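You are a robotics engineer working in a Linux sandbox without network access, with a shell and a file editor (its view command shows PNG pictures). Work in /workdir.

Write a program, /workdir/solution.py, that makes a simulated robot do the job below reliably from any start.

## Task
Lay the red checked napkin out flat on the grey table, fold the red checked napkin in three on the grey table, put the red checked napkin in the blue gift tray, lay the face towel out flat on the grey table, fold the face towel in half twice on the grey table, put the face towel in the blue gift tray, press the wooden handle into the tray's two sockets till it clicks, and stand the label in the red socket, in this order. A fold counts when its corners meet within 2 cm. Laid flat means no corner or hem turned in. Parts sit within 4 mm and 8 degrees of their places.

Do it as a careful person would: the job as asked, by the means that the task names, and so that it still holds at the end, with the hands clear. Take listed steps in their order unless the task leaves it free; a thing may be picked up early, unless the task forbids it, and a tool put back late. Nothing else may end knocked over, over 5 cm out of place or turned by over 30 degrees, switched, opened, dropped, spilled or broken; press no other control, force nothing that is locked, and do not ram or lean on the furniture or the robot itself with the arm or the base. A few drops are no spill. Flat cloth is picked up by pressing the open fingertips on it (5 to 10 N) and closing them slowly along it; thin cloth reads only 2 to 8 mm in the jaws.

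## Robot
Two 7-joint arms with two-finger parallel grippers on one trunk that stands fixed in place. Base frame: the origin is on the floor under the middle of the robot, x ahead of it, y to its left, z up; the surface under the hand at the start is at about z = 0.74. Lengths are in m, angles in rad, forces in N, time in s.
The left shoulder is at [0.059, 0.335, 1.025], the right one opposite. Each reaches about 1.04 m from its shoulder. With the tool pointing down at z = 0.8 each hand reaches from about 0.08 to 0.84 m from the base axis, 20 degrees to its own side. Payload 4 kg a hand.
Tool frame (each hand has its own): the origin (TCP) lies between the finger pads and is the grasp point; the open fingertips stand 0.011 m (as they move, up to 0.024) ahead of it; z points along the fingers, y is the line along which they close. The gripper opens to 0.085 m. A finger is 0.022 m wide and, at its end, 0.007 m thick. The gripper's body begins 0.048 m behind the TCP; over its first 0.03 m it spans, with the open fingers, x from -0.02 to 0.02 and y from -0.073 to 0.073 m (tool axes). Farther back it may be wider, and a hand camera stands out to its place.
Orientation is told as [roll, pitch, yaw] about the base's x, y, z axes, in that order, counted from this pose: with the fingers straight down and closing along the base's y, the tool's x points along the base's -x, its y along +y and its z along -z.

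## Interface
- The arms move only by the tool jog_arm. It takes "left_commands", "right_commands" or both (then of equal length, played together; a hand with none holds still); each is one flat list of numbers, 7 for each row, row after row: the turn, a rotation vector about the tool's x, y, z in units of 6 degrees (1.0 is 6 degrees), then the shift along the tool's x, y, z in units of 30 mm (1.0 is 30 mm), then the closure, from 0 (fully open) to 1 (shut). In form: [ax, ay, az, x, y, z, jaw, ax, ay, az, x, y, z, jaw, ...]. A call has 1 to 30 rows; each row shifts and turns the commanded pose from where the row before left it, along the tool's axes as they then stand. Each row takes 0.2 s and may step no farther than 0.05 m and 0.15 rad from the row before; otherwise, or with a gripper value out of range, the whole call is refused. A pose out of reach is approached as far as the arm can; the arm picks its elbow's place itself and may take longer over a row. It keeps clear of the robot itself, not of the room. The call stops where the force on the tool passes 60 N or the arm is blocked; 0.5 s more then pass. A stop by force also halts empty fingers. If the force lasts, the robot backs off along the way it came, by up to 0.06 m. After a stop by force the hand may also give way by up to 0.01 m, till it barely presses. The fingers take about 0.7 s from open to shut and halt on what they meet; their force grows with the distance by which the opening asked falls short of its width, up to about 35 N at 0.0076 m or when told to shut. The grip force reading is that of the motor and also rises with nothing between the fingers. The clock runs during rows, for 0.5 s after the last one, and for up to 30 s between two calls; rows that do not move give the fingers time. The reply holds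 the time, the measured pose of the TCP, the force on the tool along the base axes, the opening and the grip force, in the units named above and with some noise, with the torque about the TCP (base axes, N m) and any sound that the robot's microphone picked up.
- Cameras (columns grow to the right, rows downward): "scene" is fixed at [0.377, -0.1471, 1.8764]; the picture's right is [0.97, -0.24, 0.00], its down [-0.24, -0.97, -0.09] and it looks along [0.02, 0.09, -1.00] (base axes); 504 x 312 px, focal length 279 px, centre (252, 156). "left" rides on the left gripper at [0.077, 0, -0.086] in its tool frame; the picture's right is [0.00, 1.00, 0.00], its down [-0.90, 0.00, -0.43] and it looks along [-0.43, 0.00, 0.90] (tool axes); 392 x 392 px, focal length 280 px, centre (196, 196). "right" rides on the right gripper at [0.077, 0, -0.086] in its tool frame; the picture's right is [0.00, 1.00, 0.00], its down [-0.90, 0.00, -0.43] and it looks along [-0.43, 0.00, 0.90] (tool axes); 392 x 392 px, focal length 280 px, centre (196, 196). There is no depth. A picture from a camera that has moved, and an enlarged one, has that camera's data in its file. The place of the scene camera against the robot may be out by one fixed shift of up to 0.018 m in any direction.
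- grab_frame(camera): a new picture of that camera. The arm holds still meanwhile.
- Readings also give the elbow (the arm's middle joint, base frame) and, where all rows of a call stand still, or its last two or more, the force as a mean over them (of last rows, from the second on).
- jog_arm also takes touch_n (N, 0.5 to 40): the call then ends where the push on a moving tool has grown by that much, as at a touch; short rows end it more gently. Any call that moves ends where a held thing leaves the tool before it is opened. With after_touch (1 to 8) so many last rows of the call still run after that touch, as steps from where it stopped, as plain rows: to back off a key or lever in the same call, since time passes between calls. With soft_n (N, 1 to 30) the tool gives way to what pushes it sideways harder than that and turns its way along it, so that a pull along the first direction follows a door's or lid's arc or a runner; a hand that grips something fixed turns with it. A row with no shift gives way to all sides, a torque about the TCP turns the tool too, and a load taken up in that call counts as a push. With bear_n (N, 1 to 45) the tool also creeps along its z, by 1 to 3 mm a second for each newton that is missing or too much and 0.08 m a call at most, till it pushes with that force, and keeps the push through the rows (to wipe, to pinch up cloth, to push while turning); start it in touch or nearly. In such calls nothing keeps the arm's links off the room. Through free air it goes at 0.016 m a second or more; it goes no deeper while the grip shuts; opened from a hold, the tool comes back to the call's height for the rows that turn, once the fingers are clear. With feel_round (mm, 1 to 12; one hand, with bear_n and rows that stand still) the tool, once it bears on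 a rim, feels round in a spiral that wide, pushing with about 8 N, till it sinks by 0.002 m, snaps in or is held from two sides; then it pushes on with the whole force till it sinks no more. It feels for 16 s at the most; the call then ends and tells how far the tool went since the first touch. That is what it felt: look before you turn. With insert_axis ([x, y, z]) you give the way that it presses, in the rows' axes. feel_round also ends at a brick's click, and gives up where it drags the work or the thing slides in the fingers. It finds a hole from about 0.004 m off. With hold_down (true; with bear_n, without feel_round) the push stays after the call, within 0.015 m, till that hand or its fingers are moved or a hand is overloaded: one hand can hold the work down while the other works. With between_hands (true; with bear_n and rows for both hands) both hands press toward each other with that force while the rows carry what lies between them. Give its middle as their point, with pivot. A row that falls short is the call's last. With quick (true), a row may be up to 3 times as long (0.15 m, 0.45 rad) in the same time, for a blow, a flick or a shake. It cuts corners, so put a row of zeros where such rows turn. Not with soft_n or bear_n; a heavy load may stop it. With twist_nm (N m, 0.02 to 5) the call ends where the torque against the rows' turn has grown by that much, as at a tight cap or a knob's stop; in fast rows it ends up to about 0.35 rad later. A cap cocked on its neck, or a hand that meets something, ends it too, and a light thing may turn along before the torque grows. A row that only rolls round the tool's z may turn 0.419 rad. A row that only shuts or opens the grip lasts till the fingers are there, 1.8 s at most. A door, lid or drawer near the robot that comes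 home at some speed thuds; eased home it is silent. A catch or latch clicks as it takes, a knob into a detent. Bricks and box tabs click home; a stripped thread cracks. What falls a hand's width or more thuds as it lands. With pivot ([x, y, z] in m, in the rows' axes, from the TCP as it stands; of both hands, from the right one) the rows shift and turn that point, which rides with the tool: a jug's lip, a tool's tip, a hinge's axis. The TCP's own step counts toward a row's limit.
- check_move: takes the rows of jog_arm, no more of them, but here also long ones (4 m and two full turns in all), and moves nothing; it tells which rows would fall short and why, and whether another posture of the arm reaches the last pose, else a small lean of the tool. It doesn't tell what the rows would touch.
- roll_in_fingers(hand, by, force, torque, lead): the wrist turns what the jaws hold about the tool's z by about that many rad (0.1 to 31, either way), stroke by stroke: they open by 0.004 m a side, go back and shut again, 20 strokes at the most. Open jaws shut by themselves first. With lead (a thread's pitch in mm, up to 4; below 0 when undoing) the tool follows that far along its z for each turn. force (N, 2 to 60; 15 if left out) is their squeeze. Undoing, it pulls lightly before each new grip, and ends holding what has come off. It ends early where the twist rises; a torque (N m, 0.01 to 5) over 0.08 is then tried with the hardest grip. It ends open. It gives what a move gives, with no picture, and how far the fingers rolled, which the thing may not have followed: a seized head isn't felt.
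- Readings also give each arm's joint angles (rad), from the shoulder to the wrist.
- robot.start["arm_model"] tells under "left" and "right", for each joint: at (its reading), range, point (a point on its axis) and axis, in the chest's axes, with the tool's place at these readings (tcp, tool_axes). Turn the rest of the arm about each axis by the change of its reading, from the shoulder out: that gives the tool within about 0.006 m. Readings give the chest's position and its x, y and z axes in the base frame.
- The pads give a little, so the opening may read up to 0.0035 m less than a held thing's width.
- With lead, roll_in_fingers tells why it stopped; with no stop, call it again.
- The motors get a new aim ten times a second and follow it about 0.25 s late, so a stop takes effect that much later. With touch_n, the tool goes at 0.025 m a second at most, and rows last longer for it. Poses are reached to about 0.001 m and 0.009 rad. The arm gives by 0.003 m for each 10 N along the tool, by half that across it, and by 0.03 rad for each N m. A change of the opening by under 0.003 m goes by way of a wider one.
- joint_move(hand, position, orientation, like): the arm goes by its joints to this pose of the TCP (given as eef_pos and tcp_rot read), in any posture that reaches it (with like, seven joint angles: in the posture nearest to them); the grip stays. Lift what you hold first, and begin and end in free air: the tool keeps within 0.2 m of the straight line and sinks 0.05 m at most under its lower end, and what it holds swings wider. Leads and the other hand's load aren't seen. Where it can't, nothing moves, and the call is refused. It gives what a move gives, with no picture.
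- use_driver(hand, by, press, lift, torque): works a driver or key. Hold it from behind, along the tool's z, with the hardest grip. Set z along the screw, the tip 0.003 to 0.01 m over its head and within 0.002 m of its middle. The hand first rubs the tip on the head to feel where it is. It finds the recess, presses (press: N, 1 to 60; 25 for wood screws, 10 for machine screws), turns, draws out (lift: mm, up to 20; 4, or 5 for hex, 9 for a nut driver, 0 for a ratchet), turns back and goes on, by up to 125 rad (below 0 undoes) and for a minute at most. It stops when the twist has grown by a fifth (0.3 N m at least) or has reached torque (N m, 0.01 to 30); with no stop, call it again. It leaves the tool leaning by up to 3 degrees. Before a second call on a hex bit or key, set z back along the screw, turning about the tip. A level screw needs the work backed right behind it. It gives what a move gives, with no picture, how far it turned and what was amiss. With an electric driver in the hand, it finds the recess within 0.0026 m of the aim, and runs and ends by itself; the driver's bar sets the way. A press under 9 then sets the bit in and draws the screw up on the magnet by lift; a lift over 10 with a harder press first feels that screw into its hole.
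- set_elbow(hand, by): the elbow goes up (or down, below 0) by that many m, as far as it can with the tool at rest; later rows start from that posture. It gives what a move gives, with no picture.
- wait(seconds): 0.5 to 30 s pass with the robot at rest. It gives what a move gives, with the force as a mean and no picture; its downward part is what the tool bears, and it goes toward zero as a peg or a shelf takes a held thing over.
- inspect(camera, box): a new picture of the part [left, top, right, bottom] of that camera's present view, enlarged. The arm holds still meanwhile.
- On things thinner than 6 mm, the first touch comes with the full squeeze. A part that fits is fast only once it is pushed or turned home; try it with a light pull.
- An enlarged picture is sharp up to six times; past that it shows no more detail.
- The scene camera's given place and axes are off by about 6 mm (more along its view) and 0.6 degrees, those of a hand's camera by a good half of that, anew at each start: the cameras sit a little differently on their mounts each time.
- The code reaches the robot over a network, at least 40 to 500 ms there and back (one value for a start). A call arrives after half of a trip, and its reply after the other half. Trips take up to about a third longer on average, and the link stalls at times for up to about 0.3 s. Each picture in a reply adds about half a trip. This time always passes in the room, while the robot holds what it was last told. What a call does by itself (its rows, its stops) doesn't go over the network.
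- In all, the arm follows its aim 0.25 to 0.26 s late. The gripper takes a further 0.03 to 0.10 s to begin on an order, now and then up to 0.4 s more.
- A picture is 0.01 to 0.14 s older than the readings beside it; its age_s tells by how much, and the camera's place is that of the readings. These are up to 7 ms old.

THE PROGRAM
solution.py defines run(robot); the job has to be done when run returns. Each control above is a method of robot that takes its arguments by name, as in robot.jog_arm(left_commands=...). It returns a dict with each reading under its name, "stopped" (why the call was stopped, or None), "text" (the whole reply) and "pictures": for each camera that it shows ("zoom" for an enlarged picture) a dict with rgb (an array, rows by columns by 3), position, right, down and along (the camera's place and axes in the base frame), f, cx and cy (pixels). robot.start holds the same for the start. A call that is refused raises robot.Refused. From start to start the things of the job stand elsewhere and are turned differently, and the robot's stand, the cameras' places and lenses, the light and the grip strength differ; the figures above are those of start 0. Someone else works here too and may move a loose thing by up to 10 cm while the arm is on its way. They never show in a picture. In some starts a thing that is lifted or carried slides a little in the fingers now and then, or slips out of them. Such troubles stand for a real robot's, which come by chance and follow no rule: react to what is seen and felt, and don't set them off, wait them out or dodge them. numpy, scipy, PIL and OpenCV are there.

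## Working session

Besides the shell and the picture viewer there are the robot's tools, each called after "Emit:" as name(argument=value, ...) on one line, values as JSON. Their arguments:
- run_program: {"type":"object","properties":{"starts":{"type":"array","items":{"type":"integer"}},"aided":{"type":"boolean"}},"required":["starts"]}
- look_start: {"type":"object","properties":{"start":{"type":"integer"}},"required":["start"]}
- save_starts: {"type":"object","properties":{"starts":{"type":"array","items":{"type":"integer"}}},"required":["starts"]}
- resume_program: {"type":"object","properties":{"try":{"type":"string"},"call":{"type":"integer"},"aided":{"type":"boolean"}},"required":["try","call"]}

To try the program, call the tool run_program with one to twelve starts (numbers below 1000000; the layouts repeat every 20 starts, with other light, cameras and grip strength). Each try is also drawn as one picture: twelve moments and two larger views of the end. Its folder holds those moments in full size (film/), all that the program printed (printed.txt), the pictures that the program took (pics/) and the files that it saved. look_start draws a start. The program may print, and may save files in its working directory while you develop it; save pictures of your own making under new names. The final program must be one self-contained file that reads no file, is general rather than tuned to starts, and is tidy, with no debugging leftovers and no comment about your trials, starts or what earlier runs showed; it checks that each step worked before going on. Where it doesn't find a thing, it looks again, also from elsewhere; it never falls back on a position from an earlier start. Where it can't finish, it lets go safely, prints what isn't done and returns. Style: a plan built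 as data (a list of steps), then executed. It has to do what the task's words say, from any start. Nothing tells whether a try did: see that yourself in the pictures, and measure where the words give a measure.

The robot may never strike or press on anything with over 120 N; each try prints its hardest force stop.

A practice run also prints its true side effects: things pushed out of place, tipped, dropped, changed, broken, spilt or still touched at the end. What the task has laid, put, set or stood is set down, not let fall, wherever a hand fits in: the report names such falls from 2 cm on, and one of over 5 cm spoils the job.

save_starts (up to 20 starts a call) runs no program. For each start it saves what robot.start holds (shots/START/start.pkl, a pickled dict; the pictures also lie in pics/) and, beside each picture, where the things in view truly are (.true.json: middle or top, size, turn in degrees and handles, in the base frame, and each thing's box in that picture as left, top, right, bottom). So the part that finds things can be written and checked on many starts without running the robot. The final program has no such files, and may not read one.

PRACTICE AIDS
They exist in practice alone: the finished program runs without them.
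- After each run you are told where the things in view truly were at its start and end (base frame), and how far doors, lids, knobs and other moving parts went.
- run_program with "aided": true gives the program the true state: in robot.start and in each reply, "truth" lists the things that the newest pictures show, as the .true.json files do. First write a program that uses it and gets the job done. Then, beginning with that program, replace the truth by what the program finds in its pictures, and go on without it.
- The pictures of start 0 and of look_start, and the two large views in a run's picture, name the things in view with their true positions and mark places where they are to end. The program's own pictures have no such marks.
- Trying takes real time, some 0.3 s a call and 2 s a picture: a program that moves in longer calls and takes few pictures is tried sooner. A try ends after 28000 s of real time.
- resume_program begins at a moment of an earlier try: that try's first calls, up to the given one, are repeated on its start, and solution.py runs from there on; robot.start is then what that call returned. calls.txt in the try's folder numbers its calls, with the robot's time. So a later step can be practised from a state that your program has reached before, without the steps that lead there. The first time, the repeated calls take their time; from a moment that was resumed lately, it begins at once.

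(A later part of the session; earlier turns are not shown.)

```bash
cd /workdir && cat src/50_cloth.py
```

```text
# ------------------------------------------------------------ cloth handling

Pinch = namedtuple("Pinch", "gap margin force tilt")      # margin: from the rim to the outer finger's pad
Cloth = namedtuple("Cloth", "name side thickness pinch mask checked limp")
Grip = namedtuple("Grip", "poses bites pinch")

NAPKIN = Cloth("red checked napkin", 0.263, 0.002, Pinch(0.032, 0.007, 7, 0), napkin_mask, True, True)
TOWEL = Cloth("face towel", 0.277, 0.004, Pinch(0.03, 0.009, 7, 0), towel_mask, False, False)
PRESS = Pinch(0.012, 0.012, 4, 0)
AHEAD, LEFT = np.array([1.0, 0.0]), np.array([0.0, 1.0])
V = dict()


def lean_for(spacing):
    """How far two hands that stand this far apart lean outward, so that their cameras clear each other."""
    return float(np.clip(np.arccos(np.clip((spacing / 2 - 0.01) / 0.13, -1, 1)) - 0.725, 0.0, 0.62))


def side_by_side(middle, z, turn, spacing, twists=(0, 0)):
    """Poses for two hands that lean away from each other; their fingers close along `turn`."""
    poses = {}
    for hand, twist in zip(HANDS, twists):
        lean = lean_for(spacing)
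        pitch, roll = np.arctan(np.tan(lean) * np.cos(twist)), np.arcsin(np.sin(lean) * np.sin(twist))
        poses[hand] = fingertips_at(middle + SIDE[hand] * spacing / 2 * heading(turn + QUARTER), z,
                                    turn + SIDE[hand] * QUARTER + twist, pitch, roll)
    return poses


def spot_of(bite, pinch):
    return bite.at + bite.inward * (pinch.gap / 2 + pinch.margin)


class ClothWork:
    """Finding, pinching, lifting and laying one cloth."""

    def __init__(self, worker, cloth):
        self.worker, self.arms, self.cloth = worker, worker.arms, cloth
        self.lane = -0.125                    # y of the middle of the free stretch of table
        self.at = None
        self.layers = 1

    def outline_in(self, view, low, high):
        m = Map(view, TABLE_Z + self.cloth.thickness * self.layers, (max(low[0], 0.22), min(high[0], 0.86)), (low[1], high[1]))
        mask = self.cloth.mask(m)
        return Outline(m, mask) if mask.sum() * CELL ** 2 > 0.004 else None

    def sighted(self):
        """The cloth's outline, seen whole and enlarged from above the place where it is thought to lie, or None."""
        worker = self.worker
        for z in (1.1, 1.16, 1.2):
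            hand = "left" if self.at[1] > 0.04 else "right"
            worker.go({hand: camera_over(self.at, z)}, {h: FULL_OPENING for h in HANDS})
            view = worker.picture(hand)
            outline = self.outline_in(view, self.at - 0.36, self.at + 0.36)
            if outline is None:
                return None
            self.at = np.clip(outline.middle, (0.34, -0.6), (0.76, 0.42))
            if outline.whole:
                pixels = view.project(np.c_[outline.ring, np.full(len(outline.ring), outline.map.z)])
                low, high = pixels.min(0) - 22, pixels.max(0) + 22
                half = min((high - low).max() / 2, 196)
                middle = np.clip((low + high) / 2, half, 392 - half)
                view = worker.picture(hand, [*(middle - half), *(middle + half)])
                return self.outline_in(view, outline.ring.min(0) - 0.045, outline.ring.max(0) + 0.045) or outline
        return None

    def wipe_hands(self):
        """Draws each open hand low over the table, so that cloth that clings to it comes off."""
        for hand in HANDS:
            spots = [fingertips_at((x, self.lane + dy), TABLE_Z + z, SIDE[hand] * 1.2, pitch) for x, dy, z, pitch in
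                     ((0.4, 0, 0.25, 0), (0.42, 0, 0.03, 0), (0.5, 0.06, 0.03, 0.4), (0.56, -0.06, 0.03, -0.4), (0.62, 0, 0.03, 0), (0.6, 0, 0.25, 0))]
            self.worker.go({hand: spots}, {hand: FULL_OPENING})

    def look(self):
        """Finds the cloth where it was left, or else anywhere on the table."""
        self.worker.relax()
        places = [self.at, (0.5, self.lane), (0.52, 0.22), (0.5, -0.42)]
        for attempt, place in enumerate(places * 2):
            if attempt == len(places):
                self.wipe_hands()
            self.at = np.array(place)
            outline = self.sighted()
            if outline is not None:
                log('area', outline.area, 'len', np.array([e.length for e in outline.edges()]), 'fault', np.array([e.fault for e in outline.edges()]), 'mid', outline.middle, outline.whole)
                true_corners(self, outline)
                return outline
        raise StepFailed("the %s is nowhere to be seen" % self.cloth.name)

    # Choosing how the hands stand.

    def pinch_poses(self, hand, bite, yaw, pinch):
        """The poses with this yaw, upright ones first, in which the hand can pinch the rim here."""
        reach, spot = self.arms.reach[hand], spot_of(bite, pinch)
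        if spot[0] - pinch.gap / 2 < TABLE_X[0] + 0.008:
            return []
        z = TABLE_Z + self.cloth.thickness * (0 if pinch.tilt else self.layers)
        roll = pinch.tilt * np.sign(heading(yaw + QUARTER) @ bite.inward)
        poses = [fingertips_at(spot, z, yaw, pitch, roll, pinch.gap) for pitch in (0, 0.15, -0.15, 0.3, -0.3, 0.45, -0.45, 0.6, -0.6)]
        return [p for p in poses if reach.can_wind(p) and max(reach.shortfall(p), reach.shortfall(shifted(p, dz=0.05))) <= 0
                and clearance(p, pinch.gap, self.worker.blocks.values()) > 0.004]

    def all_pinch_poses(self, hand, bite, pinch):
        yaws = [nearest_turn(bearing(bite.inward) + way * QUARTER, SIDE[hand] * 2.2) for way in (1, -1)]
        return [p for yaw in yaws for p in self.pinch_poses(hand, bite, yaw, pinch)]

    def one_hand_grip(self, bite, pinch, hands=HANDS):
        """The easiest hand and pose to pinch the rim here with fingers that close across it, or None."""
        options = [(3 * abs(p[4]) + 0.15 * abs(p[3]) - SIDE[h] * (p[1] + 0.1) * 3, Grip({h: p}, {h: bite}, pinch))
                   for h in hands for p in self.all_pinch_poses(h, bite, pinch)]
        return min(options, key=lambda o: o[0])[1] if options else None

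    def steady_grip(self, bites, pinch, travel, turn=0.0):
        """The easiest poses for two hands to pinch the rim at these places, then go this far and turn this much, or None."""
        options = []
        for order in (bites, bites[::-1]):
            across = order[0].at - order[1].at
            if abs(nearest_turn(bearing(across) - QUARTER, 0)) > 1.95:
                continue
            choices = [[p for p in self.all_pinch_poses(h, b, pinch) if self.arms.reach[h].can_wind(p + [*travel, 0, turn, 0, 0])]
                       for h, b in zip(HANDS, order)]
            for p, q in itertools.product(*choices):
                short = sum(max(0, self.arms.reach[h].shortfall(shifted(r, *travel, 0.03))) for h, r in zip(HANDS, (p, q)))
                cost = abs(p[4]) + abs(q[4]) + 0.12 * (abs(p[3]) + abs(q[3])) + 8 * short + 0.2 * unit(across)[0]
                options.append((cost, Grip(dict(left=p, right=q), dict(zip(HANDS, order)), pinch)))
        return next((g for _, g in sorted(options, key=lambda o: o[0]) if hands_apart(*g.poses.values(), pinch.gap) > 0.015), None)

    def lifting_grip(self, bites, pinch):
        """The easiest poses for two hands to pinch the rim at these places and bring it side by side, or None."""
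        options = []
        for order, way in itertools.product((bites, bites[::-1]), (1, -1)):
            turn = nearest_turn(bearing(spot_of(order[0], pinch) - spot_of(order[1], pinch)) - QUARTER, 0)
            askew = [nearest_turn(bearing(-way * b.inward) - turn, 0) for b in order]
            if abs(turn) > 1.95 or np.abs(askew).sum() > 3.3:
                continue
            choices = [self.pinch_poses(h, b, turn + SIDE[h] * QUARTER + a, pinch) for h, b, a in zip(HANDS, order, askew)]
            for p, q in sorted(itertools.product(*choices), key=lambda pq: pq[0][4] ** 2 + pq[1][4] ** 2):
                if hands_apart(p, q, pinch.gap) > 0.015:
                    cost = abs(p[4]) + abs(q[4]) + 0.3 * abs(turn) + np.abs(askew).sum()
                    options.append((cost, Grip(dict(left=p, right=q), dict(zip(HANDS, order)), pinch)))
                    break
        return min(options, key=lambda o: o[0])[1] if options else None

    # Taking hold and letting go.

    def holding(self, hand):
        return self.arms.gap[hand] < 0.001 and self.arms.opening(hand) > 0.0006

    def holders(self):
        return [h for h in HANDS if self.holding(h)]

    def press_on(self, poses, pinch):
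        """Sets the open fingertips down from just above and presses them on the cloth."""
        self.arms.move({h: shifted(p, dz=-0.002) for h, p in poses.items()}, speed=0.02, touch_n=4)
        self.arms.hold({h: pinch.gap for h in poses}, 3, bear_n=pinch.force)
        state(self.arms, 'touch', list(poses))

    def come_over(self, grip):
        return self.worker.go({h: [shifted(p, dz=max(CARRY_Z - p[2], 0.1)), shifted(p, dz=0.012)] for h, p in grip.poses.items()},
                              {h: grip.pinch.gap for h in grip.poses})

    def work_fingers(self, grip, hands, gap, **options):
        """Opens or shuts the fingers while the inner ones stand still."""
        arms, tracks, gaps = self.arms, {}, {}
        for hand in hands:
            side = np.sign(heading(grip.poses[hand][3] + QUARTER) @ grip.bites[hand].inward)
            gaps[hand] = np.linspace(arms.gap[hand], gap, 5)[1:]
            tracks[hand] = [shifted(arms.aim[hand], *(side * heading(arms.aim[hand][3] + QUARTER) * (arms.gap[hand] - g) / 2)) for g in gaps[hand]]
        arms.play(tracks, gaps, **options)

    def take(self, grip, tries=3, thickness=0.0006):
        """Pinches the cloth and tells whether every hand holds this much of it."""
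        arms, pinch, poses = self.arms, grip.pinch, grip.poses
        if not self.come_over(grip):
            return False
        for attempt in range(tries):
            log('pinch', tuple(pinch), attempt)
            self.press_on(poses, pinch)
            self.work_fingers(grip, poses, 0, bear_n=pinch.force)
            state(arms, 'shut', list(poses))
            arms.move({h: shifted(arms.aim[h], *(grip.bites[h].inward * 0.003), 0.012) for h in poses}, speed=0.04)
            state(arms, 'lifted', list(poses))
            poses = {h: shifted(p, *(grip.bites[h].inward * 0.004 * (pinch.margin < 0.02))) for h, p in poses.items() if arms.opening(h) < thickness}
            if not poses or attempt == tries - 1:
                break
            partly = [h for h in poses if self.holding(h)]
            if partly:
                arms.move({h: shifted(arms.aim[h], *(grip.bites[h].inward * -0.003), -0.011) for h in partly}, speed=0.04)
                self.press_open(grip, partly)
            pinch = pinch._replace(gap=pinch.gap + 0.004)
            arms.move({h: shifted(p, dz=0.012) for h, p in poses.items()}, {h: pinch.gap for h in poses})
        return not poses

    def let_go(self, hands):
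        """Opens the fingers, rises and opens them fully, so that nothing clings to them."""
        arms = self.arms
        arms.hold({h: max(0.04, arms.gap[h]) for h in hands})
        arms.move({h: shifted(arms.aim[h], dz=max(0.0, 0.93 - arms.aim[h][2])) for h in hands})
        arms.hold({h: FULL_OPENING for h in hands})

    def press_open(self, grip, hands):
        """Undoes the pinch: the fingertips press on the cloth again and spread it."""
        self.arms.hold({h: 0 for h in hands}, 3, bear_n=3)
        self.work_fingers(grip, hands, grip.pinch.gap, bear_n=3)
        self.arms.move({h: shifted(self.arms.aim[h], dz=0.02) for h in hands})
```

```bash
cd /workdir && cat src/52_spread.py
```

```text
Lay = namedtuple("Lay", "trail tip trust")    # where a laid cloth trails; the tip it was held by, and if that is a corner


class Spreading(ClothWork):
    """Turns a heap into a flat square, by taking it up at the best corners and hems that show and drawing it out."""

    def __init__(self, worker, cloth):
        super().__init__(worker, cloth)
        self.chance = np.random.default_rng(0)

    def shake(self, hands, way):
        self.arms.play({h: [shifted(self.arms.aim[h], *(way * d)) for d in (0.05, -0.05, 0.05, -0.05, 0.05, 0, 0, 0)] for h in hands}, quick=True)

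    def settle(self, hands):
        self.arms.hold({h: 0 for h in hands}, 4)

    def lay_by_tip(self, hand, yaw, trust):
        """Lets the cloth hang from this hand and draws it along the table."""
        arms, x, y = self.arms, 0.45, self.lane - 0.16
        here = arms.aim[hand]
        length = self.cloth.side * 1.41 - 0.045
        start = fingertips_at((x, y), TABLE_Z + length + 0.02, yaw)
        arms.move({hand: [shifted(here, dz=np.clip(start[2] - here[2], 0, 0.15)),
                          np.r_[here[:2] * 0.7 + start[:2] * 0.3, start[2] + 0.03, here[3] * 0.7 + yaw * 0.3, 0, 0],
                          shifted(start, dz=0.03)]}, speed=0.2)
        state(arms, 'hang', [hand])
        if self.holding(hand) and self.cloth.limp and V['tipshake']:
            self.shake([hand], AHEAD)
        if self.holding(hand):
            self.settle([hand])
            arms.move({hand: [start] + [fingertips_at((x, y + length * np.sin(t)), TABLE_Z + 0.012 + (length + 0.008) * (1 - t / QUARTER), yaw)
                                        for t in np.linspace(0, QUARTER, 6)[1:]]}, speed=0.14)
        self.at = np.array([x, self.lane + 0.02])
        trust *= self.holding(hand)
        self.let_go([hand])
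        return Lay(-LEFT, np.array([x, y + length + 0.02]), trust)

    def carry(self, stations, **options):
        poses = [side_by_side(np.array(s[0]), *s[1:]) for s in stations]
        return self.arms.move({h: [p[h] for p in poses] for h in HANDS}, **options)

    def spacing(self):
        return np.linalg.norm(tips_of(self.arms.measured("left")) - tips_of(self.arms.measured("right")))

    def lay_by_hem(self, grip, whole_hem):
        """Lifts the cloth by two points of its rim, pulls it taut and draws it out over the table."""
        arms, side = self.arms, self.cloth.side
        left, right = (tips_of(arms.aim[h])[:2] for h in HANDS)
        middle, spacing = (left + right) / 2, np.linalg.norm(left - right)
        turn = nearest_turn(bearing(left - right) - QUARTER, 0)
        twists = np.array([arms.aim[h][3] - turn - SIDE[h] * QUARTER for h in HANDS])
        way = -np.sign(heading(turn + twists[0]) @ grip.bites["left"].inward)
        start, end = (0.34, 0.65) if way > 0 else (0.68, 0.36 if whole_hem else 0.385)
        centre, top = np.array([0.49, self.lane]), TABLE_Z + side + 0.06
        self.carry([(middle + (centre - middle) * t * t, TABLE_Z + 0.1 + (top - TABLE_Z - 0.1) * min(1, 1.5 * t),
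                     turn * (1 - t), spacing, twists * (1 - t)) for t in np.linspace(0, 1, 7)], speed=0.18)
        if not whole_hem and len(self.holders()) == 2:
            self.carry([(centre, top, 0, s) for s in np.linspace(spacing, side * 1.04, 5)[1:]], speed=0.025, touch_n=3)
            log('stretched', spacing, self.spacing())
            spacing = self.spacing() - 0.008
            if spacing > side * 0.98:
                arms.hold({"right": 0.06})
            else:
                self.carry([(centre, top, 0, spacing)])
        state(arms, 'hang')
        if len(self.holders()) == 2 and self.cloth.limp and V['hemshake']:
            self.shake(HANDS, AHEAD)
        if len(self.holders()) == 2:
            self.carry([((start, self.lane), top, 0, spacing)], speed=0.15)
            self.settle(HANDS)
        if len(self.holders()) == 2:
            path = [(start + (end - start) * np.sin(t), 0.02 + (side - 0.02) * (1 - t / QUARTER)) for t in np.linspace(0, QUARTER, 6)]
            self.carry([((x, self.lane), TABLE_Z + z, 0, spacing) for x, z in path + [(end, self.cloth.thickness + 0.005)]], speed=0.13)
            state(arms, 'down')
        held = self.holders()
        if len(held) == 1 and arms.aim[held[0]][2] > TABLE_Z + 0.06:
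            arms.move({other(held[0]): self.worker.parked(other(held[0]))}, {other(held[0]): FULL_OPENING})
            return self.lay_by_tip(held[0], 0.0, 0.6)
        self.at = np.array([0.5, self.lane])
        if len(held) == 2:
            self.press_open(grip, HANDS)
        self.let_go(HANDS)
        return Lay(-way * AHEAD, None, 0.0)

    def choices(self, outline, lay):
        """Ways to take the cloth up: (worth, bites, whether they hold a whole hem, trust that the first is a corner)."""
        side = self.cloth.side

        def hem(corner, k, length):
            inward = left_of(corner.ways[k]) * (1, -1)[k]
            return outline.along_checks(corner.at, corner.ways[k], max(length, 0.02), inward) if self.cloth.checked else 0.85

        def deep(corner):
            return Bite(corner.at + corner.inward * 0.012, corner.inward)

        corners, found, trust = outline.corners, [], {}
        spread = np.clip((outline.area / side ** 2 - 0.3) / 0.3, 0, 1)
        held = min(corners, key=lambda c: np.linalg.norm(c.at - lay.tip)) if lay and lay.trust and corners else None
        for c in corners:
            lag = (outline.ring @ lay.trail).max() - c.at @ lay.trail if lay else 0.1
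            trust[c] = c.squareness * np.sqrt(hem(c, 0, min(c.lengths[0], 0.045)) * hem(c, 1, min(c.lengths[1], 0.045)))
            trust[c] = max(trust[c], 0.1, 0.35 * (lag < 0.01 and lay.tip is not None))
            worth = 0.05 + 0.25 * trust[c] + 0.04 * (outline.middle - c.at) @ c.inward / side
            if c is held and np.linalg.norm(c.at - lay.tip) < 0.04:
                trust[c] = max(trust[c], 0.85 * lay.trust)
                worth = 0.03 + 0.2 * trust[c]
            found.append((worth * (1 - 0.8 * spread), [deep(c)], False, trust[c]))
        for c in corners:
            for k, (run, length) in enumerate(zip(c.runs, c.lengths)):
                if 0.11 < length < side + 0.02:
                    way = unit(run[-1] - c.at)
                    inward = left_of(way) * (1, -1)[k]
                    partner = max([trust[d] for d in corners if np.linalg.norm(d.at - run[-1]) < 0.02], default=0)
                    share = min(length / side, 1)
                    worth = np.sqrt(trust[c] * hem(c, k, length)) * (0.05 + 0.65 * share + 0.5 * partner * share ** 4)
                    found.append((worth, [Bite(c.at + way * d, inward) for d in (0.016, length - 0.016)], share > 0.96, trust[c]))
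        for c, d in itertools.combinations(corners, 2):
            span = np.linalg.norm(c.at - d.at) / side
            if 0.45 < span < 1.03:
                found.append(((0.45 + 0.4 * span) * trust[c] * trust[d], [deep(c), deep(d)], False, trust[c]))
        return [f for f in found if len(f[1]) == 1 or outline.area > 0.26 * side ** 2]

    def best_grip(self, outline, lay):
        """The most promising choice that the hands can reach. A little chance keeps it from repeating a vain one."""
        def rank(choice):
            across = abs(unit(choice[1][0].at - choice[1][-1].at) @ AHEAD)
            return -choice[0] * (1 - 0.25 * across ** 2) * self.chance.uniform(0.85, 1.15)

        for worth, bites, whole_hem, trust in sorted(self.choices(outline, lay), key=rank):
            grip = self.lifting_grip(bites, self.cloth.pinch) if len(bites) == 2 else self.one_hand_grip(bites[0], self.cloth.pinch)
            if grip is not None:
                log('choice', worth, [np.round(b.at, 3).tolist() for b in bites], whole_hem, trust)
                draw(outline, [b.at + b.inward * d for b in bites for d in (0, 0.02)], 'o')
                return grip, whole_hem, trust
        raise StepFailed("no hand can reach the rim of the " + self.cloth.name)

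    def take_up_and_lay(self, outline, lay):
        """One round of unfolding."""
        grip, whole_hem, trust = self.best_grip(outline, lay)
        if not self.take(grip):
            self.let_go(grip.poses)
            return None
        if len(grip.poses) == 2:
            return self.lay_by_hem(grip, whole_hem)
        (hand, p), = grip.poses.items()
        yaw = 0.0 if heading(p[3] + QUARTER) @ grip.bites[hand].inward < 0 else np.pi
        if lay and lay.tip is not None and np.linalg.norm(lay.tip - p[:2]) < 0.07:
            yaw = self.chance.uniform(0.6, 2.6)
        return self.lay_by_tip(hand, SIDE[hand] * max(yaw, 0.3 * (hand == "right")), trust)

    def slide(self, edge):
        """Draws the cloth over the table by fingertips pressed on one hem, which pulls out pleats and sets it square."""
        arms, outward = self.arms, -np.sign(edge.inward[0])
        goal = np.array([0.685 if outward > 0 else 0.335, self.lane])
        grip = self.steady_grip(edge.bites(0.025), PRESS, goal - edge.middle)
        draw(self._o, [edge.middle], 'o')
        if grip is None or not self.come_over(grip):
            return
        self.press_on(grip.poses, PRESS)
        ends = {h: goal + SIDE[h] * LEFT * (edge.length / 2 - 0.023) for h in HANDS}
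        arms.move({h: shifted(arms.aim[h], *(spot_of(Bite(ends[h], -outward * AHEAD), PRESS) - spot_of(b, PRESS)))
                   for h, b in grip.bites.items()}, speed=0.05, bear_n=PRESS.force)
        state(arms, 'slid')
        arms.move({h: shifted(arms.aim[h], dz=0.12) for h in HANDS})
        self.at = self.at + goal - edge.middle

    def is_flat(self, outline):
        side = self.cloth.side
        return outline.area > 0.97 * side ** 2 and all(abs(e.length - side) < 0.01 and e.fault < 0.0085 for e in outline.edges())

    def is_in_lane(self, outline):
        return abs(outline.edge(AHEAD).inward[1]) < 0.2 and abs(outline.middle[1] - self.lane) < 0.035 and 0.46 < outline.middle[0] < 0.56

    def spread(self, rounds=40):
        """Goes on until the cloth lies flat and square in the lane, and tells its outline."""
        lay, slid, self.layers = None, False, 1
        for _ in range(rounds):
            outline = self._o = self.look()
            flat = self.is_flat(outline)
            if flat and self.is_in_lane(outline):
                draw(outline, [], 'o')
                return outline
            if self.arms.reading['time'] > V['limit']: break
            trail = lay.trail if lay and lay.tip is None else AHEAD * np.sign(0.51 - outline.middle[0]) if flat else None
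            if not slid and trail is not None and outline.area > 0.8 * self.cloth.side ** 2 and abs(outline.edge(trail).inward[1]) < 0.5:
                self.slide(outline.edge(trail))
                slid = True
            else:
                lay, slid = self.take_up_and_lay(outline, lay), False
        raise StepFailed("the %s does not come to lie flat" % self.cloth.name)
```

```bash
cd /workdir && cat src/54_fold.py
```

```text
RIDGE = 0.018                                 # how high a pinch stands up between the fingers
HEM_SCOOP = Pinch(0.045, -0.006, 8, 0.13)     # the outer finger stands on the table and sweeps up all the layers
STRIP_SCOOP = Pinch(0.045, -0.006, 8, 0.08)
SQUARE_SCOOP = Pinch(0.05, -0.008, 8, 0.25)
TRAY_FLOOR = 0.743


class Folding(Spreading):
    """Folds a flat cloth and brings it into the tray."""

    def take_or_leave(self, grip, thickness=0.0006):
        """Pinches the cloth with this grip; failing that, leaves it as it lay."""
        if grip is None:
            return False
        log('fold', tuple(grip.pinch), np.round(list(grip.poses.values()), 2).tolist())
        if self.take(grip, thickness=thickness):
            return True
        if self.holders():
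            self.press_open(grip, self.holders())
        self.let_go(grip.poses)
        return False

    def glide(self, grip, lines, path, speed=0.08):
        """Goes through (way, height) along each hand's line (start, direction); tells whether the cloth is still held."""
        self.arms.move({h: [fingertips_at(start + way * s, TABLE_Z + z, *grip.poses[h][3:5]) for s, z in path]
                        for h, (start, way) in lines.items()}, speed=speed)
        return len(self.holders()) == 2

    def lines_across(self, outline, edge, grip, shear=0.0):
        """For each hand, the line from its place on this edge to the matching place on the opposite one."""
        lines = {}
        for hand, bite in grip.bites.items():
            start, end = (min((b.at for b in e.bites(0.0155)), key=lambda at: abs((at - bite.at) @ edge.way))
                          for e in (edge, outline.edge(edge.inward)))
            lines[hand] = start, (end + shear * LEFT - start) / self.cloth.side
        return lines

    def release(self, hands, outward, sweep):
        """Opens the fingers, and lets the inner one tip the standing fold outward."""
        arms = self.arms
        arms.hold({h: 0.02 if sweep else 0.05 for h in hands})
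        if sweep:
            arms.move({h: shifted(arms.aim[h], *(outward * sweep)) for h in hands}, speed=0.05)
        arms.move({h: shifted(arms.aim[h], dz=0.14) for h in hands})

    def fold_in_half(self, outline, edge, pinch, thickness, beyond, shear):
        side, level = self.cloth.side, self.cloth.thickness * self.layers * 2
        grip = self.steady_grip(edge.bites(0.014), pinch, edge.inward * (side - 2 * (pinch.margin + pinch.gap)))
        if not self.take_or_leave(grip, thickness):
            return False
        radius = side / 2 - pinch.margin - pinch.gap
        self.glide(grip, self.lines_across(outline, edge, grip, shear),
                   [(side / 2 + beyond - radius * np.cos(t), level + max(0.004, 0.7 * radius * np.sin(t))) for t in np.linspace(0, np.pi, 9)[1:]])
        state(self.arms, 'down')
        self.release(HANDS, edge.inward, 0)
        self.layers *= 2
        self.at = outline.middle + edge.inward * side / 4
        return True

    def hem_below(self, hand, start, way):
        """How far along this line the cloth on the table begins, seen from the hand that holds its upper part."""
        here = tips_of(self.arms.aim[hand])[:2]
        m = Map(self.worker.picture(hand), TABLE_Z + 0.002, (here[0] - 0.13, here[0] + 0.13), (here[1] - 0.13, here[1] + 0.13))
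        points = m.place(np.argwhere(self.cloth.mask(m))) - start
        aside = np.abs(points @ left_of(unit(way)))
        firsts = [(points[np.abs(aside - d) < 0.001] @ way).min(initial=1.0) / (way @ way) for d in np.arange(0.016, 0.06, 0.002)]
        return float(np.percentile(firsts, 35))

    def fold_in_three(self, outline):
        """Lifts the cloth at a third of its length, lays the long part out and folds back over it with the short part tucked in."""
        third, edge = self.cloth.side / 3, outline.edge(AHEAD)
        grip = self.steady_grip(edge.bites(0.014), Pinch(2 * RIDGE, third - RIDGE, 7, 0), edge.inward * 0.07)
        if not self.take_or_leave(grip):
            return False
        lines, drop = self.lines_across(outline, edge, grip), third - RIDGE
        first = edge.middle[0] - 0.535
        if self.glide(grip, lines, [(third + RIDGE, 0.06), (first, third + drop + 0.014)], 0.1):
            self.settle(HANDS)
            self.glide(grip, lines, [(first + 0.004, third + drop + 0.004), (first + third + 0.016, drop), (first + 0.045, 0.052)], 0.06)
        if len(self.holders()) == 2:
            hems = {h: self.hem_below(h, *lines[h]) for h in HANDS}
            log('# hems', np.array(list(hems.values())) - first)
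            lines = {h: (start + way * np.clip(hems[h], first - 0.03, first + 0.02), way) for h, (start, way) in lines.items()}
            self.glide(grip, lines, [(RIDGE + 0.012, 0.03), (RIDGE + V['meet'], 3 * self.cloth.thickness + 0.003)], 0.06)
        state(self.arms, 'down')
        self.release(HANDS, -edge.inward, V['sweep'])
        self.layers = 3
        self.at = edge.middle + edge.inward * (first + third / 2)
        return True

    def strip_into_tray(self, outline, tray):
        """Lets the strip hang from both hands by its closed edge, turns it to run along the tray and lays it across the floor."""
        arms, edge = self.arms, outline.edge(-AHEAD)
        turn = nearest_turn(tray.angle - bearing(edge.way), QUARTER, np.pi)
        grip = self.steady_grip(edge.bites(0.02), STRIP_SCOOP, np.array([0.0, -0.15]), turn + 0.3)
        if not self.take_or_leave(grip, 0.004):
            return False
        tips = {h: tips_of(arms.aim[h])[:2] for h in HANDS}
        middle, half = (tips["left"] + tips["right"]) / 2, (tips["left"] - tips["right"]) / 2
        drop, outward = self.cloth.side / 3 - 0.036, -heading(tray.angle + QUARTER)
        touch, high = tray.at(-0.015, 0.05), tray.top + drop + 0.04
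        stations = [(middle + edge.inward * 0.03, 0, TABLE_Z + drop + 0.01), (middle + edge.inward * 0.03, 0, high)]
        stations += [(middle + (touch - middle) * t ** 2, t, high) for t in np.linspace(0, 1, 7)[1:]]
        stations += [(touch, 1, TRAY_FLOOR + drop + 0.025), (touch + outward * (drop + 0.012), 1, TRAY_FLOOR + 0.022),
                     (touch + outward * (drop + 0.02), 1, TRAY_FLOOR + 0.011)]
        paths = {}
        for hand in HANDS:
            paths[hand] = []
            for centre, t, z in stations:
                xy = centre + SIDE[hand] * (np.linalg.norm(half) - 0.001) * heading(bearing(half) + turn * t)
                paths[hand].append(self.worker.reaching(hand, xy, z, arms.aim[hand][3] + turn * t, arms.aim[hand][4] * (1 - t)))
        arms.move({h: p[:-2] for h, p in paths.items()}, speed=0.12, spin=0.45)
        state(arms, 'hang')
        self.settle(HANDS)
        arms.move({h: p[-2:] for h, p in paths.items()}, speed=0.06)
        state(arms, 'down')
        self.release(HANDS, outward, V['traysweep'])
        arms.move({"left": [shifted(arms.aim["left"], 0, 0.2, 0.06)], "right": [shifted(arms.aim["right"], dz=0.1)]})
        self.at = tray.middle
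        return True

    def square_into_tray(self, outline, tray):
        """Lets the folded cloth hang by its last crease and lays it along the tray."""
        arms, hand, edge = self.arms, "right", outline.edge(-LEFT)
        grip = self.one_hand_grip(Bite(edge.middle, edge.inward), SQUARE_SCOOP._replace(tilt=V['tilt']), [hand])
        if not self.take_or_leave(grip, 0.008):
            return False
        here = arms.aim[hand]
        drop = self.cloth.side / 2 - grip.pinch.gap - grip.pinch.margin
        way = -np.sign(heading(here[3] + QUARTER) @ edge.inward)
        yaw, floor = tray.angle - QUARTER, TRAY_FLOOR + 0.008
        start, touch = tips_of(here)[:2], -way * (self.cloth.side / 4 + 0.005)
        path = [fingertips_at(start + edge.inward * drop * (1 - np.cos(t)) * 0.7, TABLE_Z + 0.02 + drop * np.sin(t), here[3]) for t in (0.5, 1, 1.57)]
        path += [shifted(path[-1], dz=0.075), fingertips_at(tray.at(touch), TABLE_Z + drop + 0.095, yaw),
                 fingertips_at(tray.at(touch), floor + drop + 0.03, yaw)]
        arms.move({hand: path}, speed=0.12, spin=0.6)
        self.settle([hand])
        level = floor + 4 * self.cloth.thickness
        arms.move({hand: [fingertips_at(tray.at(touch + way * (drop + 0.015) * np.sin(t)), level + (floor + drop + 0.03 - level) * (1 - t / QUARTER), yaw)
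                          for t in np.linspace(0, QUARTER, 6)[1:]]}, speed=0.07)
        state(arms, 'down', [hand])
        self.work_fingers(grip, [hand], grip.pinch.gap)
        arms.move({hand: shifted(arms.aim[hand], dz=0.15)})
        self.at = tray.middle
        return True
```

Emit:
run_program(starts=[0,1,2], aided=true)

```text
start 0: the program ran to its end; ended at 43 s after 15 calls; force stops 0; side effects: none; picture: runs/020_start0/film.png
truly, at the start (base frame, m): red checked napkin middle [0.412, 0.218, 0.767]; grey table top [0.605, -0.1, 0.74], turned -90.0 degrees; blue gift tray top [0.5, -0.415, 0.743], turned -90.0 degrees; face towel middle [0.636, 0.221, 0.76]; label middle [0.584, 0.062, 0.79], turned -76.0 degrees; tray handle middle [0.62, -0.093, 0.819], turned -76.0 degrees; woven table mat middle [0.394, 0.215, 0.741], turned -89.0 degrees; woven table mat middle [0.631, 0.247, 0.741], turned -86.0 degrees; trimmings holder middle [0.617, -0.069, 0.752], turned -76.0 degrees; gift tray middle [0.492, -0.415, 0.769], turned -90.0 degrees
truly, at the end (base frame, m): red checked napkin middle [0.412, 0.218, 0.767]; grey table top [0.605, -0.1, 0.74], turned -90.0 degrees; blue gift tray top [0.5, -0.415, 0.743], turned -90.0 degrees; face towel middle [0.636, 0.221, 0.76]; label middle [0.764, 0.04, 0.79], turned -90.0 degrees; tray handle middle [0.763, -0.117, 0.818], turned -90.0 degrees; gift tray middle [0.492, -0.415, 0.769], turned -90.0 degrees; woven table mat middle [0.394, 0.215, 0.741], turned -89.0 degrees; woven table mat middle [0.631, 0.247, 0.741], turned -86.0 degrees

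start 1: the program ran to its end; ended at 42 s after 15 calls; force stops 0; side effects: none; picture: runs/020_start1/film.png
truly, at the start (base frame, m): red checked napkin middle [0.41, 0.22, 0.767]; grey table top [0.605, -0.1, 0.74], turned -90.0 degrees; blue gift tray top [0.5, -0.415, 0.743], turned -90.0 degrees; face towel middle [0.636, 0.224, 0.761]; label middle [0.631, 0.026, 0.79], turned -80.0 degrees; tray handle middle [0.655, -0.131, 0.819], turned -80.0 degrees; woven table mat middle [0.403, 0.22, 0.741], turned -96.0 degrees; woven table mat middle [0.625, 0.217, 0.741], turned -93.0 degrees; gift tray middle [0.492, -0.415, 0.769], turned -90.0 degrees; trimmings holder middle [0.654, -0.107, 0.752], turned -80.0 degrees
truly, at the end (base frame, m): red checked napkin middle [0.41, 0.22, 0.767]; grey table top [0.605, -0.1, 0.74], turned -90.0 degrees; blue gift tray top [0.5, -0.415, 0.743], turned -90.0 degrees; face towel middle [0.636, 0.224, 0.761]; label middle [0.764, 0.027, 0.79], turned -90.0 degrees; tray handle middle [0.762, -0.131, 0.818], turned -90.0 degrees; gift tray middle [0.492, -0.415, 0.769], turned -90.0 degrees; woven table mat middle [0.403, 0.22, 0.741], turned -96.0 degrees; woven table mat middle [0.625, 0.217, 0.741], turned -93.0 degrees

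start 2: the program ran to its end; ended at 43 s after 15 calls; force stops 0; side effects: none; picture: runs/020_start2/film.png
truly, at the start (base frame, m): red checked napkin middle [0.416, 0.217, 0.766]; grey table top [0.605, -0.1, 0.74], turned -90.0 degrees; blue gift tray top [0.5, -0.415, 0.743], turned -90.0 degrees; face towel middle [0.637, 0.221, 0.759]; label middle [0.664, 0.01, 0.79], turned -66.0 degrees; tray handle middle [0.725, -0.136, 0.819], turned -66.0 degrees; gift tray middle [0.492, -0.415, 0.769], turned -90.0 degrees; woven table mat middle [0.387, 0.156, 0.741], turned -88.0 degrees; trimmings holder middle [0.719, -0.113, 0.752], turned -66.0 degrees; woven table mat middle [0.649, 0.163, 0.741], turned -98.0 degrees
truly, at the end (base frame, m): red checked napkin middle [0.416, 0.217, 0.766]; grey table top [0.605, -0.1, 0.74], turned -90.0 degrees; blue gift tray top [0.5, -0.415, 0.743], turned -90.0 degrees; face towel middle [0.637, 0.221, 0.759]; label middle [0.754, 0.031, 0.79], turned -82.0 degrees; tray handle middle [0.771, -0.125, 0.818], turned -83.0 degrees; gift tray middle [0.492, -0.415, 0.769], turned -90.0 degrees; woven table mat middle [0.387, 0.156, 0.741], turned -88.0 degrees
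```

```bash
cd /workdir; for k in 0 1 2; do echo == $k; cut -c1-330 runs/020_start$k/log.txt; done
```

```text
== 0
    0 cached 0
   11 pushed right t 7.2 p [0.728, -0.11, 0.759, 0.002, -0.497, -0.004] err [-1.2, 0.3, -0.8, 2.0, 3.0, -4.0] F [-0.8, 0.5, -0.6] open 0.0852 q [0.3, 1.0, -0.2, 1.4, 0.9, 0.4, 2.0]  
   15 [[0.45, 0.0, 0.76, 1.57, 0.0, -0.08], [0.45, -0.22, 0.76, -4.71, 0.0, -0.08]]
   40 hang left t 27.1 p [0.372, -0.36, 0.843, 3.142, 0.087, 0.192] err [-0.7, 0.9, -1.5, 0.4, 2.7, 4.8] F [0.6, 0.3, -0.2] open 0.0 q [1.2, 1.1, 0.1, 0.6, -0.1, 1.2, -1.1]  
   40 hang right t 27.1 p [0.596, -0.366, 0.844, -3.142, 0.003, 0.005] err [0.2, -1.0, -0.1, -0.4, 3.0, 5.0] F [-0.2, -0.2, 0.1] open 0.0 q [-0.0, 0.7, 0.1, 1.5, -0.1, 0.9, 0.1]  
   46 down left t 31.1 p [0.372, -0.428, 0.78, 3.145, 0.152, 0.366] err [0.7, 0.2, 1.4, 3.6, 1.2, -2.1] F [-0.8, -0.1, 0.5] open 0.0 q [1.2, 1.2, 0.1, 0.6, -0.1, 0.9, -1.1]  
   46 down right t 31.1 p [0.596, -0.437, 0.779, -3.142, 0.0, 0.002] err [0.5, -0.4, 0.8, -0.4, 0.0, 2.0] F [0.1, -0.2, -0.3] open 0.0 q [-0.1, 0.8, 0.1, 1.5, -0.1, 0.8, 0.3]  
   56 after left t 37.2 p [0.372, -0.252, 0.979, 3.141, 0.195, 0.479] err [1.4, 0.9, 0.2, -0.4, 0.8, 2.9] F [0.0, 0.1, 0.3] open 0.02 q [1.0, 0.6, -0.0, 1.4, -0.1, 0.6, -0.9]  
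   56 after right t 37.2 p [0.595, -0.462, 1.017, -3.142, 0.0, 0.002] err [-0.2, -0.5, -0.9, -0.4, 0.0, 2.0] F [-0.6, 0.1, 0.3] open 0.0203 q [-0.2, 0.6, 0.1, 1.1, -0.1, 1.4, 0.3]  
   63 look left t 42.6 p [0.42, 0.403, 1.08, 0.803, 0.101, -0.002] err [-0.3, 2.7, -0.1, 3.0, 1.0, -2.0] F [0.1, 0.2, 0.4] open 0.02 q [-0.6, 0.2, -0.4, 1.5, 0.0, 1.5, 2.5]  
   63 look right t 42.6 p [0.467, -0.415, 1.1, 0.002, 0.0, 0.002] err [0.6, 0.0, 0.3, 2.0, 0.0, 2.0] F [-0.1, 0.3, 0.3] open 0.0203 q [-0.8, 0.4, -0.9, 1.4, 0.3, 1.5, 3.1]  
== 1
    0 cached 1
   10 pushed right t 6.5 p [0.728, -0.11, 0.759, 0.007, -0.496, -0.005] err [-1.2, -0.2, -0.1, 7.0, 4.0, -5.0] F [-1.0, -0.2, -0.3] open 0.085 q [0.2, 1.0, -0.4, 1.4, 1.1, 0.5, 1.9]  
   13 [[0.5, 0.0, 0.76, 1.57, 0.0, -0.08], [0.5, -0.22, 0.76, -4.71, 0.0, -0.08]]
   37 hang left t 26.2 p [0.372, -0.36, 0.845, 3.14, 0.085, 0.189] err [-0.1, 0.1, 0.1, -1.6, 0.8, 1.5] F [-0.3, 0.2, 0.5] open 0.0003 q [1.1, 1.1, 0.0, 0.6, -0.0, 1.2, -1.1]  
   37 hang right t 26.2 p [0.595, -0.366, 0.844, -3.142, -0.003, 0.003] err [-0.3, -0.5, 0.1, -0.6, -3.0, 3.0] F [0.1, 0.4, 0.2] open 0.0002 q [-0.1, 0.7, -0.1, 1.5, 0.1, 1.0, 0.0]  
   44 down left t 30.1 p [0.37, -0.428, 0.778, 3.138, 0.145, 0.365] err [-0.6, -0.3, -0.3, -3.6, -5.6, -3.5] F [0.3, 0.3, 0.2] open 0.0003 q [1.2, 1.3, 0.0, 0.6, -0.0, 0.9, -1.1]  
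   44 down right t 30.1 p [0.595, -0.438, 0.779, -3.142, -0.003, 0.003] err [-0.3, -0.8, 1.2, -0.6, -3.0, 3.0] F [-0.7, 0.3, 0.2] open 0.0002 q [-0.2, 0.9, -0.1, 1.5, 0.1, 0.8, 0.1]  
   53 after left t 36.2 p [0.371, -0.253, 0.98, 3.143, 0.19, 0.476] err [-0.1, 0.4, 0.8, 1.6, -3.9, -0.5] F [0.2, 0.3, -0.2] open 0.02 q [1.0, 0.6, -0.1, 1.4, -0.1, 0.6, -1.0]  
   53 after right t 36.2 p [0.595, -0.462, 1.019, -3.142, -0.001, 0.003] err [-0.6, -0.2, 1.4, -0.6, -1.0, 3.0] F [-0.6, 0.1, 0.5] open 0.02 q [-0.3, 0.6, -0.1, 1.1, 0.1, 1.4, 0.2]  
   59 look left t 41.6 p [0.419, 0.4, 1.081, 0.799, 0.098, 0.004] err [-0.6, 0.2, 0.7, -1.0, -2.0, 4.0] F [0.5, 0.3, -0.2] open 0.02 q [-0.6, 0.2, -0.5, 1.5, 0.0, 1.5, 2.5]  
   59 look right t 41.6 p [0.468, -0.415, 1.101, -0.003, -0.004, -0.004] err [1.0, 0.0, 1.3, -3.0, -4.0, -4.0] F [0.0, -1.0, 0.6] open 0.02 q [-0.8, 0.4, -0.9, 1.4, 0.3, 1.5, 3.1]  
== 2
    0 cached 2
   10 pushed right t 6.7 p [0.729, -0.11, 0.76, 0.005, -0.499, 0.004] err [0.6, 0.1, 1.0, 5.0, 1.0, 4.0] F [-0.6, 0.4, 0.2] open 0.085 q [0.0, 1.1, -0.7, 1.4, 1.4, 0.7, 1.8]  
   14 [[0.54, 0.0, 0.76, 1.57, 0.0, -0.08], [0.54, -0.22, 0.76, -4.71, 0.0, -0.08]]
   40 hang left t 27.3 p [0.373, -0.361, 0.845, 3.142, 0.084, 0.189] err [0.7, -0.3, 0.6, 0.4, 0.6, 2.9] F [-1.1, 0.2, -1.0] open 0.0 q [1.2, 1.2, 0.2, 0.6, -0.2, 1.2, -1.1]  
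   40 hang right t 27.3 p [0.596, -0.364, 0.844, -3.14, 0.0, -0.005] err [0.9, 0.6, 0.3, 1.6, 0.0, -5.0] F [-0.9, 0.3, 1.0] open 0.0 q [-0.3, 0.8, -0.4, 1.4, 0.4, 1.0, -0.2]  
   46 down left t 31.4 p [0.371, -0.428, 0.779, 3.143, 0.153, 0.363] err [-0.6, -0.0, 0.1, 1.6, 3.3, -4.1] F [0.2, -0.3, 0.4] open 0.0 q [1.2, 1.3, 0.1, 0.6, -0.2, 0.9, -1.1]  
   46 down right t 31.4 p [0.596, -0.436, 0.778, -3.14, 0.0, -0.005] err [0.5, 0.2, 0.5, 1.6, 0.0, -5.0] F [0.4, -0.3, -0.5] open 0.0 q [-0.4, 0.9, -0.4, 1.5, 0.4, 0.9, -0.1]  
   56 after left t 37.7 p [0.369, -0.255, 0.979, 3.142, 0.196, 0.475] err [-2.2, -1.5, -0.1, 0.4, 3.0, -0.4] F [0.3, -0.2, -0.1] open 0.02 q [1.1, 0.6, 0.1, 1.4, -0.2, 0.6, -0.9]  
   56 after right t 37.7 p [0.597, -0.462, 1.018, -3.14, 0.0, 0.002] err [1.3, -0.7, 0.0, 1.6, 0.0, 2.0] F [-0.2, -0.5, 0.2] open 0.0201 q [-0.5, 0.7, -0.5, 1.1, 0.3, 1.5, 0.1]  
   63 look left t 43.2 p [0.42, 0.401, 1.079, 0.799, 0.099, -0.004] err [0.5, 0.7, -0.7, -1.0, -1.0, -4.0] F [-0.3, -0.3, 0.2] open 0.02 q [-0.4, 0.2, -0.2, 1.5, -0.0, 1.5, 2.5]  
   63 look right t 43.2 p [0.467, -0.416, 1.1, 0.002, -0.003, 0.002] err [0.5, -0.8, 0.0, 2.0, -3.0, 2.0] F [1.1, -0.2, 0.1] open 0.0201 q [-1.0, 0.6, -1.4, 1.4, 0.6, 1.7, 2.8]  
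```

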